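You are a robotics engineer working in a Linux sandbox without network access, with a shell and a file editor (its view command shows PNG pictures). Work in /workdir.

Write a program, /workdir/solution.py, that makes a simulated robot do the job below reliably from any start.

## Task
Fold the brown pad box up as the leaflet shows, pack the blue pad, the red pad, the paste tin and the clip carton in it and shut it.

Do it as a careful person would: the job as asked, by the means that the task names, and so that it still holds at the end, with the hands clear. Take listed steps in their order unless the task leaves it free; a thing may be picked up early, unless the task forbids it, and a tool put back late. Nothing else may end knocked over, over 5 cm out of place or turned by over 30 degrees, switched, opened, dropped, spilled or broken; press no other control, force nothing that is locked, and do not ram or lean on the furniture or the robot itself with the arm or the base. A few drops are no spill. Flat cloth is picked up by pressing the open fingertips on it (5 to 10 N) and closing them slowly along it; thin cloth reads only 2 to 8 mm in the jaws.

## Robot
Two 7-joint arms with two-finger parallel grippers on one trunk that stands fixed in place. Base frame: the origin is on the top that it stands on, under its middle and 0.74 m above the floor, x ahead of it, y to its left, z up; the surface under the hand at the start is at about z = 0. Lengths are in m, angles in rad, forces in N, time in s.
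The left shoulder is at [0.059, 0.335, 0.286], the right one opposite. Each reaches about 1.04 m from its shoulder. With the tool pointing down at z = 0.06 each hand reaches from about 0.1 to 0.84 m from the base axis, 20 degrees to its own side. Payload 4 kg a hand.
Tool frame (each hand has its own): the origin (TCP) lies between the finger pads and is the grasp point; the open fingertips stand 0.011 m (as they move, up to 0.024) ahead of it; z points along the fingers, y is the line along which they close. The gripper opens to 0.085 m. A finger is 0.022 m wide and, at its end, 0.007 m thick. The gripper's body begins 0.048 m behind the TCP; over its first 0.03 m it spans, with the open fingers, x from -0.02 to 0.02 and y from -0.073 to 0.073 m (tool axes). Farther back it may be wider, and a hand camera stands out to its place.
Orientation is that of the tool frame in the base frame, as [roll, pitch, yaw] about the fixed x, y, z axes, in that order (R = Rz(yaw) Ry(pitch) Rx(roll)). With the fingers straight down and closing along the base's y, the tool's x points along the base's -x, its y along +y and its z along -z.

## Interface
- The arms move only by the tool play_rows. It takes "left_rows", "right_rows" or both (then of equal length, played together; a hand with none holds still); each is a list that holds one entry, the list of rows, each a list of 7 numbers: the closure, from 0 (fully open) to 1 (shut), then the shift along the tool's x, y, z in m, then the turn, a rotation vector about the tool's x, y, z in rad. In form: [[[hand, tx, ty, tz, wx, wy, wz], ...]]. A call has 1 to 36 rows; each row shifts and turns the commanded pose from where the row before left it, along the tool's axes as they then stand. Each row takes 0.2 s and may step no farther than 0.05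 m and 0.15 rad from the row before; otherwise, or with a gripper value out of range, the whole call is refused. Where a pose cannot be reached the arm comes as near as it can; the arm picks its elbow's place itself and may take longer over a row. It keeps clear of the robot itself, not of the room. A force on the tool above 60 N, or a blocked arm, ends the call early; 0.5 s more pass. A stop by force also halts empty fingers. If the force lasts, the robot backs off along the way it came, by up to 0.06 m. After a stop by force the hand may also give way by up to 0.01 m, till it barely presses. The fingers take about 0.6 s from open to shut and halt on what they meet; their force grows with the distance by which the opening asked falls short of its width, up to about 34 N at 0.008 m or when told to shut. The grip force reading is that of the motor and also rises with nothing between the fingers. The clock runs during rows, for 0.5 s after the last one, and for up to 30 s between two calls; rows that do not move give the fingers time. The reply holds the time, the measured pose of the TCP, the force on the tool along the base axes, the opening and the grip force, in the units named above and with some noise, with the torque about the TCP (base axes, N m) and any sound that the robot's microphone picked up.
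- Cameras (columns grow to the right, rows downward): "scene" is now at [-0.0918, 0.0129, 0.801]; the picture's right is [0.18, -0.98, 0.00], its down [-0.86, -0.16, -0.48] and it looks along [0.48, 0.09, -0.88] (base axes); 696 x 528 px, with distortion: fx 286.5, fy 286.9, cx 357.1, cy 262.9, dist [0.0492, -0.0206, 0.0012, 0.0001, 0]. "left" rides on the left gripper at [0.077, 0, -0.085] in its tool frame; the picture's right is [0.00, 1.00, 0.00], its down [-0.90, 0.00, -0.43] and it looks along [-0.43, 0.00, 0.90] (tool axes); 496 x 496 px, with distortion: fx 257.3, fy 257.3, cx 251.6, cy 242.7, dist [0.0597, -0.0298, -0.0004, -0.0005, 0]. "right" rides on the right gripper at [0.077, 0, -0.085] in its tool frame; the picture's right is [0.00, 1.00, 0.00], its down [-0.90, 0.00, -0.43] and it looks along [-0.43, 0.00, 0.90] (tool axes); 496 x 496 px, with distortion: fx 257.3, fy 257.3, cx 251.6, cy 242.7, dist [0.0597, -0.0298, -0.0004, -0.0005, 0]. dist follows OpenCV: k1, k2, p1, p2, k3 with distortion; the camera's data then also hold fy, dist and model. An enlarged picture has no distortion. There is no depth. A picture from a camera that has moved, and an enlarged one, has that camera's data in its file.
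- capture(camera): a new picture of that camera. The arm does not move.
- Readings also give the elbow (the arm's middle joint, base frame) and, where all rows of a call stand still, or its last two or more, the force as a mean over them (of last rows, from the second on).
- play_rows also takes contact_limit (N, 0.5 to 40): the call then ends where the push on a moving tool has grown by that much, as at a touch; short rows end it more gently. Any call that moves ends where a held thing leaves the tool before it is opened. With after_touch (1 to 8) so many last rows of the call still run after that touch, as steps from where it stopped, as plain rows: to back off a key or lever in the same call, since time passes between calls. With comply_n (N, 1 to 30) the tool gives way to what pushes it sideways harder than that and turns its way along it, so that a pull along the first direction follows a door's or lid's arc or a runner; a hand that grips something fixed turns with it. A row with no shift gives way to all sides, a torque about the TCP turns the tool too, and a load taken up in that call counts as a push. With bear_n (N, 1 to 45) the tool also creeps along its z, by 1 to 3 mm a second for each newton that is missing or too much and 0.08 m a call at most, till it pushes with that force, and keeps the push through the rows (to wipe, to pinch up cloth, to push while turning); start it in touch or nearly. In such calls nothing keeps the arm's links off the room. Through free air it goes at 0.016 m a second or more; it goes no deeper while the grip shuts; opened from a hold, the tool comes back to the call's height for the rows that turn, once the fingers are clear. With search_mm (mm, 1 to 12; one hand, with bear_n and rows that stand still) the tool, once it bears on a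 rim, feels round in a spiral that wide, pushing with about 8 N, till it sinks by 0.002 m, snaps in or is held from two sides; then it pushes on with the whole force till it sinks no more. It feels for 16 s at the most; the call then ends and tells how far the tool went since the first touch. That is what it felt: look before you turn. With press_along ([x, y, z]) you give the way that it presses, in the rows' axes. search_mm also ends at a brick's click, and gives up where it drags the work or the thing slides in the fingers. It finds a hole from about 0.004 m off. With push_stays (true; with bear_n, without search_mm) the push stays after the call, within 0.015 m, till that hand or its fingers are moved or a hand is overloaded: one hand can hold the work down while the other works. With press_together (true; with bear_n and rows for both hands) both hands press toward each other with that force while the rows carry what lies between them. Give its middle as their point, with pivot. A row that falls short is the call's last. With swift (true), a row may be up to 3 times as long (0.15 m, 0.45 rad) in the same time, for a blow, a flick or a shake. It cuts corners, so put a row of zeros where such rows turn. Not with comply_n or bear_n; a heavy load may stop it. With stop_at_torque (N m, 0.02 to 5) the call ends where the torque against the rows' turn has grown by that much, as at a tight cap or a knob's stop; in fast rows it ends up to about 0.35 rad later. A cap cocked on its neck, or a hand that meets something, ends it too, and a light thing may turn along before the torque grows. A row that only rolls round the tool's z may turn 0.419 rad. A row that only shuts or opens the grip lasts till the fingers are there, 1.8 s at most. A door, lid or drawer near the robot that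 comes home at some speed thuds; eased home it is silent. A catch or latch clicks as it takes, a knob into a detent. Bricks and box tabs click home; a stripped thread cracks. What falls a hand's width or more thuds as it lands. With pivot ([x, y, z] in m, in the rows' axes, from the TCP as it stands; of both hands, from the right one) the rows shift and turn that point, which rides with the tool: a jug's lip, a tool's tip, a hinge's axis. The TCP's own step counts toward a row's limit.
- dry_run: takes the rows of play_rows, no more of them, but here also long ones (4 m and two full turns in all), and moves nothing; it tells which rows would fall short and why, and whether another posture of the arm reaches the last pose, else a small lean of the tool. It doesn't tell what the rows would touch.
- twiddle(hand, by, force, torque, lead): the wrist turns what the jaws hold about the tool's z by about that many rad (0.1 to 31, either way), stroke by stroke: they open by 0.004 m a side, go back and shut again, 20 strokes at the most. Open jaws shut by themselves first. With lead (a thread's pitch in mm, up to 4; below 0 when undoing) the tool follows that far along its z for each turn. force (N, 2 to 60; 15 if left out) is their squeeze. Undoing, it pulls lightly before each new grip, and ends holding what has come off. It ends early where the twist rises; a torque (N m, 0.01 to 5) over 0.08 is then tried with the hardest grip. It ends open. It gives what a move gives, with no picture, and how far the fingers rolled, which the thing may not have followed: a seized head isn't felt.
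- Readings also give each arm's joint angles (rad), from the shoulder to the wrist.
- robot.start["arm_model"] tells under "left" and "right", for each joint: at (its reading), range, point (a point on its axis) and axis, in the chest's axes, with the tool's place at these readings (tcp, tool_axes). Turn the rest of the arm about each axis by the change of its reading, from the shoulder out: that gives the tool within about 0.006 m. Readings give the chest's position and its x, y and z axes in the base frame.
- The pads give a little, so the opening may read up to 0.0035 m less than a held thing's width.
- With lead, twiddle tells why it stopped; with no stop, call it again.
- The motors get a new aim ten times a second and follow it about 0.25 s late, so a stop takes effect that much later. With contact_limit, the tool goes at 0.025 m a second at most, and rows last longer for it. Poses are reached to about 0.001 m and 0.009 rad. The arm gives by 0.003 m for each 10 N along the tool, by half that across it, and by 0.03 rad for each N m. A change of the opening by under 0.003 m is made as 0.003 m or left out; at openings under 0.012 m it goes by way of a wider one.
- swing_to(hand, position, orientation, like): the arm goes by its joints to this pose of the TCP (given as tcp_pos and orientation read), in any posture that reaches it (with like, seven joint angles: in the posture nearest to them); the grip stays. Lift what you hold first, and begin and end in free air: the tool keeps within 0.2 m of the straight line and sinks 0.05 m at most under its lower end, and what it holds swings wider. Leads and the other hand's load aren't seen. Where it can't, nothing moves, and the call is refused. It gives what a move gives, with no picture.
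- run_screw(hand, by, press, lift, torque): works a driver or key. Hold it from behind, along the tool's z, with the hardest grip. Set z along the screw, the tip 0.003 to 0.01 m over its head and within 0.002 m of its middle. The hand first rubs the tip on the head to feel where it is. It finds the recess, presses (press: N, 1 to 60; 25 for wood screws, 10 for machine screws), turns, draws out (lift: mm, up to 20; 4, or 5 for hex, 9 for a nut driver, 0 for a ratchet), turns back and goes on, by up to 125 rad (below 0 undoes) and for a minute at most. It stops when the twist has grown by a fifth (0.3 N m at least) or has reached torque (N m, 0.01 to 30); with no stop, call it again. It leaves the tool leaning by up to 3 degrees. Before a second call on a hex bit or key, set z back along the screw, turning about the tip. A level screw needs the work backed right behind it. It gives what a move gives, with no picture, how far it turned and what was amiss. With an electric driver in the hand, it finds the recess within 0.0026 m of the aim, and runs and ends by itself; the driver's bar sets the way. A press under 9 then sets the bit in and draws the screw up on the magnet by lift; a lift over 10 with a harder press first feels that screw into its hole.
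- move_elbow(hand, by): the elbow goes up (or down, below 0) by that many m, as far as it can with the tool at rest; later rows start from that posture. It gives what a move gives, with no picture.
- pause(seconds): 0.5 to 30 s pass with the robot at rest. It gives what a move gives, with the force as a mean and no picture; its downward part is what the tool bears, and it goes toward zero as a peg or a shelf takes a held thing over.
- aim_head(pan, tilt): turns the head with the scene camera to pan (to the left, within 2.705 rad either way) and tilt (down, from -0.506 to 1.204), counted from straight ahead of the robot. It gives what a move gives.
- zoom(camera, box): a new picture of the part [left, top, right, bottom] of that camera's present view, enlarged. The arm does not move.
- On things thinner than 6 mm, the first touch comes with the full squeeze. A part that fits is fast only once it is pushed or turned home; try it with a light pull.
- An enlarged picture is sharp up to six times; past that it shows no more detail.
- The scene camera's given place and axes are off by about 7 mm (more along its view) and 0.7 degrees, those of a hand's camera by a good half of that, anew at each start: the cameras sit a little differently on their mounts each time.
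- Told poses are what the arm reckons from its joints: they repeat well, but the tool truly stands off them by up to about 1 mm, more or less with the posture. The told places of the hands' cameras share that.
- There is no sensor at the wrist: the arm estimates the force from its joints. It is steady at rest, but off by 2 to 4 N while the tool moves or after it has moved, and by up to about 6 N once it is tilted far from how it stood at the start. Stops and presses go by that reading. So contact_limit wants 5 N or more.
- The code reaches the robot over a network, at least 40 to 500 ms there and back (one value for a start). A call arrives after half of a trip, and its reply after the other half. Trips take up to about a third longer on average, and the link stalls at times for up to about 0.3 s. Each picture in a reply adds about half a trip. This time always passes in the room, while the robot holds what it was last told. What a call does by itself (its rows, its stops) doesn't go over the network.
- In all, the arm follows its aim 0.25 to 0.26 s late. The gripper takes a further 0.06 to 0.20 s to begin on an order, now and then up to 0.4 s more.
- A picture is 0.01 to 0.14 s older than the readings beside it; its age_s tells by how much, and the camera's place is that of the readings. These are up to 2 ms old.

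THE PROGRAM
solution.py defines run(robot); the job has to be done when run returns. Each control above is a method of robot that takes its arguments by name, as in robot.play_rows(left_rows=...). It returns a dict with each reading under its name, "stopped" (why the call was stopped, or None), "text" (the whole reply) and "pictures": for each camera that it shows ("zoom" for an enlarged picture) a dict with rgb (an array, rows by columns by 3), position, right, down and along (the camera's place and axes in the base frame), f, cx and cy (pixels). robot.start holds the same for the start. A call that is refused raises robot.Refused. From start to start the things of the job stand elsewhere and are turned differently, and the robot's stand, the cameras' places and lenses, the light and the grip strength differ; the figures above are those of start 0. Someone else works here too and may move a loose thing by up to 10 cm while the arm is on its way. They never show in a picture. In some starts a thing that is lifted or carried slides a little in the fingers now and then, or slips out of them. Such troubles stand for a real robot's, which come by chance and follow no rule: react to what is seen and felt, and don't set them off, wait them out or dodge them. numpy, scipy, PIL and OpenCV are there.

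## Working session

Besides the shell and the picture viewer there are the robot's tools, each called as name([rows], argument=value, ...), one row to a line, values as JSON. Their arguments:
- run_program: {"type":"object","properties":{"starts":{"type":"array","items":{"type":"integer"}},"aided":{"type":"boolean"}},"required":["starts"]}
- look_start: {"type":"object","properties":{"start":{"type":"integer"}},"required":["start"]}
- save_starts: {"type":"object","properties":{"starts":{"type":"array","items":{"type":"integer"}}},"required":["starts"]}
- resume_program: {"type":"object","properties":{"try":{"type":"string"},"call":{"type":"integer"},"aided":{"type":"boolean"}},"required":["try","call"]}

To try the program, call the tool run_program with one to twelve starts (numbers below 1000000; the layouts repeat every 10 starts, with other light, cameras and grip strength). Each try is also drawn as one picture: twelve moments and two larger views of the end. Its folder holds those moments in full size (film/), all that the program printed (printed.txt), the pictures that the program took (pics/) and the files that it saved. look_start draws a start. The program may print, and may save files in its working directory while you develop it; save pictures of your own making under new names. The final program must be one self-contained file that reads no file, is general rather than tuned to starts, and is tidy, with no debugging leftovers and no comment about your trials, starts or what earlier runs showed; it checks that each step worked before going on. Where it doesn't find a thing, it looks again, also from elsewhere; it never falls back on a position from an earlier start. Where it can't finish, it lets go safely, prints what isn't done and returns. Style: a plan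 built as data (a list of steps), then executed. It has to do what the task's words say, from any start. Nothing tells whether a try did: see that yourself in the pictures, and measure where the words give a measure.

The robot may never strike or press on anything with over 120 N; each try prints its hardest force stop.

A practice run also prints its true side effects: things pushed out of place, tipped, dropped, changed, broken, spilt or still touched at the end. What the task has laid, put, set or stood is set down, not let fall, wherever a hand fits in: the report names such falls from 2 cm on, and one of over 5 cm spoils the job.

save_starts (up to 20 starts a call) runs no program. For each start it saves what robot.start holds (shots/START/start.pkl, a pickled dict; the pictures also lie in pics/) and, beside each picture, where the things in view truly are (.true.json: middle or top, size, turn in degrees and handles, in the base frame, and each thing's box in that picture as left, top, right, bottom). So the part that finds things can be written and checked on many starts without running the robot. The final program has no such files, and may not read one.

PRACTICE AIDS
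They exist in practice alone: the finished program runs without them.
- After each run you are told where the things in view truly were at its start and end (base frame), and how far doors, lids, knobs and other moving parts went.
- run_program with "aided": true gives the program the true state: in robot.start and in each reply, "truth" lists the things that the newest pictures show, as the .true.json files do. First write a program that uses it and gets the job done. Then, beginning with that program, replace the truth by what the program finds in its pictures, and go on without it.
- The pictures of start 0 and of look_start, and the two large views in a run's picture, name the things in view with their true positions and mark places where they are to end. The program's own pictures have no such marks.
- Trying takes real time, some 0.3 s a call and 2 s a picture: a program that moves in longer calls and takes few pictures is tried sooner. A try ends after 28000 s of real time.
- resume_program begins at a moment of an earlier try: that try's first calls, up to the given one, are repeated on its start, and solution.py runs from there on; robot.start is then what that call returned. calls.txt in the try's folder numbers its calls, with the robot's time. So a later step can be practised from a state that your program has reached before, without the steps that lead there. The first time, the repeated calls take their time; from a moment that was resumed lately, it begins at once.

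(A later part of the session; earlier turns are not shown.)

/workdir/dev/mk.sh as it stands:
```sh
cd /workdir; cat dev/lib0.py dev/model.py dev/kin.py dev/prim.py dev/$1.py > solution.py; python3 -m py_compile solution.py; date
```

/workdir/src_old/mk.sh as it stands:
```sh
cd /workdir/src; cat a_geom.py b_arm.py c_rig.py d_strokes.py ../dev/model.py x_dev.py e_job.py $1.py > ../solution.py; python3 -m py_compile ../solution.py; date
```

resume_program(try="049_start16", call=308, aided=true)

```text
start 16: the program ran to its end; ended at 443 s after 26 calls; force stops 0; side effects: pad box is still touched; pad box inner is still touched; picture: runs/050_start16/film.png
truly, at the start (base frame, m): brown pad box middle [0.272, -0.043, 0.002], turned 106.0 degrees; blue pad middle [0.43, 0.229, 0.021], turned 88.0 degrees; brown pad box inside top [0.271, -0.043, 0.003], turned 106.0 degrees; red pad middle [0.353, 0.234, 0.021], turned 83.0 degrees; paste tin middle [0.274, 0.239, 0.023], turned 94.0 degrees; clip carton middle [0.199, 0.243, 0.023], turned 90.0 degrees; brown pad box wall top middle [0.379, -0.012, 0.002], turned to -0.0 degrees (shut 90.0, open 0.0); brown pad box inner wall middle [0.402, -0.005, 0.002], turned to -0.0 degrees (shut 90.0, open 0.0); brown pad box front wall middle [0.355, -0.019, 0.002], turned to -0.0 degrees (shut 90.0, open 0.0); brown pad box right front ear middle [0.317, 0.117, 0.002], turned to -0.0 degrees (shut 90.0, open 0.0); brown pad box right side middle [0.233, 0.092, 0.002], turned to 0.0 degrees (shut 90.0, open 0.0); brown pad box left front ear middle [0.396, -0.153, 0.002], turned to -0.0 degrees (shut 90.0, open 0.0); pad kit board middle [0.314, 0.236, 0.006], turned 86.0 degrees; brown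 pad box back wall middle [0.19, -0.067, 0.002], turned to -0.0 degrees (shut 90.0, open 0.0); brown pad box left side middle [0.311, -0.178, 0.002], turned to 0.0 degrees (shut 90.0, open 0.0); brown pad box right back ear middle [0.151, 0.068, 0.002], turned to 0.0 degrees (shut 90.0, open 0.0)
truly, at the end (base frame, m): brown pad box middle [0.387, -0.199, 0.001], turned 47.0 degrees; blue pad middle [0.43, 0.229, 0.021], turned 88.0 degrees; brown pad box inside top [0.386, -0.198, 0.003], turned 47.0 degrees; red pad middle [0.353, 0.234, 0.021], turned 83.0 degrees; paste tin middle [0.274, 0.239, 0.023], turned 94.0 degrees; clip carton middle [0.199, 0.243, 0.023], turned 90.0 degrees; brown pad box inner wall middle [0.415, -0.224, 0.038], turned to 8.7 degrees (shut 90.0, open 0.0); brown pad box wall top middle [0.432, -0.24, 0.044], turned to 97.7 degrees (shut 90.0, open 0.0); brown pad box back wall middle [0.324, -0.141, 0.002], turned to 1.0 degrees (shut 90.0, open 0.0); brown pad box front wall middle [0.435, -0.242, 0.023], turned to 89.4 degrees (shut 90.0, open 0.0); brown pad box right back ear middle [0.403, -0.084, 0.023], turned to 78.7 degrees (shut 90.0, open 0.0); brown pad box left side middle [0.307, -0.286, 0.023], turned to 90.2 degrees (shut 90.0, open 0.0); brown pad box left back ear middle [0.276, -0.225, 0.023], turned to 81.5 degrees (shut 90.0, open 0.0); brown pad box lid middle [0.265, -0.086, 0.003], turned to -0.4 degrees (shut 90.0, open 0.0); brown pad box right lid wing middle [0.351, 0.012, 0.003], turned to 0.2 degrees (shut 90.0, open 0.0); brown pad box lid flap middle [0.209, -0.034, 0.003], turned to 0.0 degrees (shut 90.0, open 0.0)
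truly, parts that move: brown pad box wall top turns from 90 (shut) to 0 (open) degrees: -0 at the start, -0.1 to 124.5 on the way, 97.7 at the end; brown pad box inner wall turns from 90 (shut) to 0 (open) degrees: -0 at the start, -5.9 to 15 on the way, 8.7 at the end; brown pad box front wall turns from 90 (shut) to 0 (open) degrees: -0 at the start, -0.1 to 92.4 on the way, 89.4 at the end; brown pad box right front ear turns from 90 (shut) to 0 (open) degrees: -0 at the start, -69 to 142.7 on the way, 92.2 at the end; brown pad box right side turns from 90 (shut) to 0 (open) degrees: 0 at the start, 0 to 158.5 on the way, 75.5 at the end; brown pad box left front ear turns from 90 (shut) to 0 (open) degrees: -0 at the start, -60 to 147.3 on the way, 91.6 at the end; brown pad box back wall turns from 90 (shut) to 0 (open) degrees: -0 at the start, -0 to 2.9 on the way, 1 at the end; brown pad box left side turns from 90 (shut) to 0 (open) degrees: 0 at the start, 0 to 156.8 on the way, 90.2 at the end
lbe79 rbe82 | lag [1 0 1] F [ 0 -1  4] w0 | 0.387 -0.199 -42 t0 #24 441s
      [0.026 0.043] holder [-8.  2. 34.] [-0.048  0.034  0.028]
  run_2029 F89 R96 I6 lS76 rS90 lfe92 rfe92 lbe79 rbe82 | lag [1 0 1] F [ 1 -1  5] w0 | 0.387 -0.199 -42 t0 #25 442s
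      [0.026 0.039] holder [-8.  1. 34.] [-0.048  0.034  0.028]
  run_2029 F89 R98 I9 lS76 rS90 lfe92 rfe92 lbe79 rbe82 | lag [1 0 2] F [-1 -1  7] w0 | 0.387 -0.199 -42 t0 #26 443s
      [0.026 0.036] holder [-8.  1. 34.] [-0.048  0.034  0.028]
--------------------------------------------------------------------------------------------------------------------------------------------------------------------------------------------------------------------------------------------------------------------------------------------------------------------------------------------------------------------------------------------------------------------------------------------------------------------------------------------------------------------------------------------------------------------------------------------------------------------------------------------------------------------------------------------------------------------------------------------------------------------------------------------------------------------------------------------------------------------------------------------------------------------------------------------------------------------------------------------------------------------------------------------------------------------------------------------------------------------------------------------------------------------------------------------------------------------------------------------------------------------------------------------------------------------------------------------------------------------------------------------------------------------------------------------------------------------------------------------------------------------------------------------------------------------------------------------------------------------------------------------------------------------------------------------------------------------------------------------------------------------------------------------------------------------------------------------------------------------------------------------------------------------------------------------------------------------------------------------------------------------------------------------------------------------------------
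```

```bash
cd /workdir; ls; ls src dev; wc -l src/*.py; cat src/mk.sh; grep -v '^-*$' runs/050_start16/printed.txt | cut -c1-220 | head -80
```

```text
__pycache__
dev
pics
runs
shots
solution.py
src
src_old
start0
dev:
e1.py
e2.py
e3.py
e4.py
e5.py
e6.py
e7.py
e8.py
e9.py
env.py
fake.py
folds.py
kin.py
ksim.py
lib0.py
m.png
maps.py
mk.sh
model.py
mont.py
pano.py
pano2.py
pano3.py
place.py
place2.py
place3.py
place4.py
prim.py
probe.py
scenes.png
search.py
search2.py
t.py
vis.py

src:
a_geom.py
b_arm.py
c_rig.py
c_sight.py
d_strokes.py
e_job.py
m1.py
m2.py
m3.py
m4.py
m5.py
m6.py
mk.sh
x_dev.py
   170 src/a_geom.py
   270 src/b_arm.py
   243 src/c_rig.py
   271 src/c_sight.py
   668 src/d_strokes.py
   317 src/e_job.py
    18 src/m1.py
    17 src/m2.py
     7 src/m3.py
    18 src/m4.py
    16 src/m5.py
    43 src/m6.py
    73 src/x_dev.py
  2131 total
cd /workdir/src; cat a_geom.py b_arm.py c_rig.py c_sight.py d_strokes.py ../dev/model.py x_dev.py e_job.py $1.py > ../solution.py; python3 -m py_compile ../solution.py; date
holder [-10.369   2.101  34.3  ]
  run_2029 F41 R69 I2 lS76 rS77 lfe73 rfe75 lbe79 rbe82 | lag [0 0 0] F [1 0 0] w0 | 0.387 -0.198 -42 t0 #3 423s
      [0.108 0.022] holder [-11.   2.  35.] [-0.049  0.034  0.028]
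  run_2029 F51 R67 I2 lS76 rS76 lfe75 rfe76 lbe79 rbe82 | lag [1 0 1] F [ 3 -1  2] w0 | 0.387 -0.198 -42 t0 #4 424s
      [0.097 0.023] holder [-10.   2.  34.] [-0.049  0.034  0.028]
  run_2029 F64 R60 I2 lS76 rS76 lfe81 rfe81 lbe79 rbe82 | lag [5 0 4] F [ 9 -4  7] w0 | 0.387 -0.198 -42 t0 #5 425s
      [0.085 0.025] holder [-10.   2.  34.] [-0.049  0.034  0.028]
  run_2029 F77 R58 I1 lS76 rS76 lfe87 rfe86 lbe79 rbe82 | lag [2 0 1] F [ 3 -2  3] w0 | 0.387 -0.198 -42 t0 #6 426s
      [0.079 0.027] holder [-10.   2.  34.] [-0.049  0.034  0.028]
  run_2029 F84 R54 I1 lS76 rS76 lfe95 rfe94 lbe79 rbe82 | lag [2 0 0] F [ 4 -3  1] w0 | 0.387 -0.198 -42 t0 #7 427s
      [0.074 0.028] holder [-10.   2.  34.] [-0.049  0.034  0.028]
  run_2029 F92 R52 I1 lS76 rS78 lfe105 rfe104 lbe79 rbe82 | lag [ 2  0 -1] F [ 4 -4 -1] w0 | 0.387 -0.198 -42 t0 #8 428s
      [0.068 0.03 ] holder [-10.   2.  34.] [-0.049  0.034  0.028]
  run_2029 F92 R52 I1 B2 lS76 rS78 lfe105 rfe104 lbe79 rbe82 | lag [ 2  0 -1] F [ 4 -1 -3] w0 | 0.387 -0.198 -42 t2 #9 429s
      [0.067 0.035] holder [-10.   2.  35.] [-0.049  0.034  0.029]
  run_2029 F92 R52 I1 B3 lS76 rS78 lfe105 rfe103 lbe79 rbe82 | lag [ 1 -1 -1] F [ 4 -2 -4] w0 | 0.387 -0.198 -42 t3 #10 430s
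      [0.067 0.04 ] holder [-10.   2.  35.] [-0.049  0.034  0.029]
  run_2029 F86 R52 lS76 rS78 lfe94 rfe94 lbe79 rbe82 | lag [1 0 0] F [ 4 -2 -2] w0 | 0.387 -0.198 -42 t0 #11 430s
      [0.066 0.045] holder [-10.   2.  35.] [-0.048  0.034  0.028]
  run_2029 F84 R52 lS76 rS78 lfe93 rfe92 lbe79 rbe82 | lag [0 0 0] F [ 4 -3 -2] w0 | 0.387 -0.198 -42 t0 #12 431s
      [0.063 0.049] holder [-10.   2.  35.] [-0.048  0.034  0.028]
  run_2029 F84 R53 lS76 rS78 lfe92 rfe91 lbe79 rbe82 | lag [ 1 -1  0] F [ 2 -2 -1] w0 | 0.387 -0.198 -42 t0 #13 432s
      [0.059 0.052] holder [-9.  2. 35.] [-0.048  0.034  0.028]
  run_2029 F82 R56 lS76 rS79 lfe91 rfe90 lbe79 rbe82 | lag [1 0 0] F [ 2 -1 -1] w0 | 0.387 -0.198 -42 t0 #14 433s
      [0.056 0.056] holder [-9.  2. 35.] [-0.048  0.034  0.028]
  run_2029 F84 R60 lS76 rS80 lfe95 rfe93 lbe79 rbe82 | lag [1 0 0] F [ 2  0 -1] w0 | 0.387 -0.198 -42 t0 #15 434s
      [0.051 0.057] holder [-9.  2. 35.] [-0.048  0.034  0.028]
  run_2029 F86 R63 lS76 rS81 lfe97 rfe96 lbe79 rbe82 | lag [ 0 -1  0] F [ 1  1 -2] w0 | 0.387 -0.198 -42 t0 #16 435s
      [0.045 0.057] holder [-9.  2. 35.] [-0.048  0.034  0.028]
  run_2029 F86 R66 I2 lS76 rS82 lfe98 rfe96 lbe79 rbe82 | lag [1 0 0] F [1 0 0] w0 | 0.387 -0.198 -42 t0 #17 436s
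      [0.04  0.058] holder [-9.  2. 35.] [-0.048  0.034  0.028]
  run_2029 F87 R69 I2 lS76 rS83 lfe99 rfe98 lbe79 rbe82 | lag [ 1 -1  0] F [ 1 -1  1] w0 | 0.387 -0.198 -42 t0 #18 436s
      [0.037 0.057] holder [-9.  2. 35.] [-0.048  0.034  0.028]
  run_2029 F89 R71 I2 lS76 rS84 lfe102 rfe100 lbe79 rbe82 | lag [ 0 -1  0] F [ 0 -1 -1] w0 | 0.387 -0.198 -42 t0 #19 437s
      [0.033 0.055] holder [-9.  2. 35.] [-0.048  0.034  0.028]
  run_2029 F89 R73 I3 lS76 rS85 lfe101 rfe99 lbe79 rbe82 | lag [0 0 1] F [ 1 -1  0] w0 | 0.387 -0.198 -42 t0 #20 438s
      [0.03  0.054] holder [-9.  2. 34.] [-0.048  0.034  0.028]
  run_2029 F89 R78 I4 lS76 rS86 lfe100 rfe97 lbe79 rbe82 | lag [1 0 1] F [1 1 1] w0 | 0.387 -0.199 -42 t0 #21 439s
      [0.029 0.051] holder [-9.  1. 35.] [-0.048  0.034  0.028]
  run_2029 F89 R82 I4 lS76 rS87 lfe99 rfe97 lbe79 rbe82 | lag [1 0 1] F [0 0 2] w0 | 0.387 -0.199 -42 t0 #22 440s
      [0.027 0.049] holder [-9.  2. 34.] [-0.048  0.034  0.028]
  run_2029 F89 R87 I4 lS76 rS88 lfe97 rfe97 lbe79 rbe82 | lag [1 0 0] F [ 0 -1  3] w0 | 0.387 -0.199 -42 t0 #23 441s
      [0.026 0.046] holder [-9.  2. 34.] [-0.048  0.034  0.028]
  run_2029 F89 R92 I4 lS76 rS89 lfe93 rfe92 lbe79 rbe82 | lag [1 0 1] F [ 0 -1  4] w0 | 0.387 -0.199 -42 t0 #24 441s
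      [0.026 0.043] holder [-8.  2. 34.] [-0.048  0.034  0.028]
  run_2029 F89 R96 I6 lS76 rS90 lfe92 rfe92 lbe79 rbe82 | lag [1 0 1] F [ 1 -1  5] w0 | 0.387 -0.199 -42 t0 #25 442s
      [0.026 0.039] holder [-8.  1. 34.] [-0.048  0.034  0.028]
  run_2029 F89 R98 I9 lS76 rS90 lfe92 rfe92 lbe79 rbe82 | lag [1 0 2] F [-1 -1  7] w0 | 0.387 -0.199 -42 t0 #26 443s
      [0.026 0.036] holder [-8.  1. 34.] [-0.048  0.034  0.028]
```

```bash
cd /workdir; cat src/a_geom.py
```

```text
"""Fold a die-cut mailer box, pack it and shut it with two arms."""
import heapq
import itertools
from collections import namedtuple

import cv2
import numpy as np
from scipy import fft, ndimage
from scipy.spatial import ConvexHull
from scipy.spatial.transform import Rotation

# ---------------------------------------------------------------- geometry

AHEAD, LEFT, UP = np.eye(3)
HANDS = ("left", "right")
OTHER = {"left": "right", "right": "left"}
rad = np.deg2rad
norm = np.linalg.norm


class Failed(Exception):
    """A step could not be done."""


class Stuck(Failed):
    """One try at a step went wrong."""


def unit(v):
    v = np.asarray(v, float)
    return v / np.maximum(norm(v, axis=-1, keepdims=True), 1e-12)


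def turn(axis, angle):
    return Rotation.from_rotvec(unit(axis) * angle).as_matrix()


def wrap(angle):
    return (angle + np.pi) % (2 * np.pi) - np.pi


def tool_axes(z, x):
    """Orientation with the fingers along z and the camera's side toward x."""
    z = unit(z)
    x = unit(x - z * (x @ z))
    return np.column_stack([x, np.cross(z, x), z])


def leaning(toward, degrees, camera):
    """Fingers down, the wrist tipped toward a level direction."""
    upright = tool_axes(-UP, camera)
    return turn(np.cross(UP, toward), rad(degrees)) @ upright


def level(angle):
    return np.array([np.cos(angle), np.sin(angle), 0.0])


def to_segment(points, a, b):
    along = np.clip((points - a) @ (b - a) / ((b - a) @ (b - a)), 0, 1)
    return norm(points - a - along[..., None] * (b - a), axis=-1)


def gap(centres, radii, others, other_radii):
    """Smallest gap between each set of spheres (..., n, 3) and some other spheres (m, 3)."""
    if not len(others) or not len(centres):
        return np.full(centres.shape[:-2], 1.0)
    a, b = centres.reshape(-1, 3).astype(np.float32), others.astype(np.float32)
    square = (a * a).sum(1)[:, None] + (b * b).sum(1) - 2 * a @ b.T
    nearest = (np.sqrt(np.maximum(square, 0)) - np.float32(other_radii)).min(1)
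    return (nearest.reshape(centres.shape[:-1]) - radii).min(-1)


def fill(outline, step):
    """Points along a convex outline and on a grid inside it."""
    outline = np.asarray(outline, float)
    points = [np.linspace(a, b, int(norm(b - a) / step) + 1, endpoint=False)
              for a, b in zip(outline, np.roll(outline, -1, 0))]
    low, high = outline.min(0), outline.max(0)
    axes = [np.linspace(a, b, int((b - a) / step) + 2)[1:-1] for a, b in zip(low, high)]
    points.append(np.array(list(itertools.product(*axes))).reshape(-1, 2))
    return np.vstack(points)


# ---------------------------------------------------------------- the box
# Flat coordinates of the blank: v toward the front wall, u to the left, from the middle of the base.

CARD = 0.003
Panel = namedtuple("Panel", "parent hinge out outline")


def strip(v0, u0, v1, u1):
    return [(v0, -u0), (v1, -u1), (v1, u1), (v0, u0)]


def blank_panels():
    panels = {
        "base": Panel(None, (0, 0), (1, 0), strip(-0.064, 0.119, 0.064, 0.119)),
        "front": Panel("base", (0.064, 0), (1, 0), strip(0.064, 0.12, 0.1075, 0.12)),
        "rim": Panel("front", (0.1075, 0), (1, 0), strip(0.1075, 0.116, 0.1137, 0.116)),
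        "inner": Panel("rim", (0.1137, 0), (1, 0), strip(0.1137, 0.116, 0.1545, 0.113)),
        "back": Panel("base", (-0.064, 0), (-1, 0), strip(-0.064, 0.119, -0.107, 0.119)),
        "lid": Panel("back", (-0.107, 0), (-1, 0), strip(-0.107, 0.1145, -0.2245, 0.1145)),
        "tuck": Panel("lid", (-0.2245, 0), (-1, 0), strip(-0.2245, 0.109, -0.259, 0.098)),
    }
    for name, s in (("left", 1), ("right", -1)):
        def mirrored(*corners):
            return [(v, s * u) for v, u in corners]
        side = name + " side"
        panels[side] = Panel("base", (0, s * 0.119), (0, s), mirrored(
            (-0.061, 0.119), (0.061, 0.119), (0.061, 0.161), (-0.061, 0.161)))
        panels[name + " front ear"] = Panel(side, (0.061, s * 0.119), (1, 0), mirrored(
            (0.061, 0.122), (0.116, 0.122), (0.116, 0.15), (0.096, 0.1595), (0.061, 0.1595)))
        panels[name + " back ear"] = Panel(side, (-0.061, s * 0.119), (-1, 0), mirrored(
            (-0.061, 0.122), (-0.1105, 0.122), (-0.1105, 0.15), (-0.09, 0.1595), (-0.061, 0.1595)))
        panels[name + " wing"] = Panel("lid", (-0.1775, s * 0.1145), (0, s), mirrored(
            (-0.112, 0.1145), (-0.217, 0.1145), (-0.204, 0.1495), (-0.151, 0.1495)))
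    return panels


PANELS = blank_panels()
PANEL_POINTS = {name: fill(panel.outline, 0.02) for name, panel in PANELS.items()}


class Box:
    """Where the box lies (x, y, heading of its front) and how far each crease is folded, in degrees."""

    def __init__(self, place, folds=None):
        self.place = np.array(place, float)
        self.folds = dict(dict.fromkeys(PANELS, 0.0), **(folds or {}))

    def moved(self, place):
        return Box(place, self.folds)

    def folded(self, folds):
        return Box(self.place, dict(self.folds, **folds))

    def frame(self, name="base"):
        """Rotation and shift that take a panel's flat coordinates to the robot's base frame."""
        panel = PANELS[name]
        if panel.parent is None:
            return turn(UP, self.place[2]), np.array([self.place[0], self.place[1], 0.0])
        rotation, shift = self.frame(panel.parent)
        hinge = np.array([*panel.hinge, CARD / 2])
        fold = turn(np.cross([*panel.out, 0], UP), rad(self.folds[name]))
        return rotation @ fold, shift + rotation @ (hinge - fold @ hinge)

    def at(self, v, u, z=0.0, name="base"):
        rotation, shift = self.frame(name)
        return rotation @ np.array([v, u, z]) + shift

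    def way(self, v, u, z=0.0, name="base"):
        return self.frame(name)[0] @ np.array([v, u, z], float)

    def local(self, point):
        rotation, shift = self.frame()
        return (point - shift) @ rotation

    def spread(self, name, flat, z=CARD / 2):
        rotation, shift = self.frame(name)
        return np.column_stack([flat, np.full(len(flat), z)]) @ rotation.T + shift

    def points(self, without=()):
        return np.vstack([self.spread(name, flat) for name, flat in PANEL_POINTS.items() if name not in without])

    def standing(self, without=()):
        points = self.points(without)
        return points[points[:, 2] > 0.008]
```

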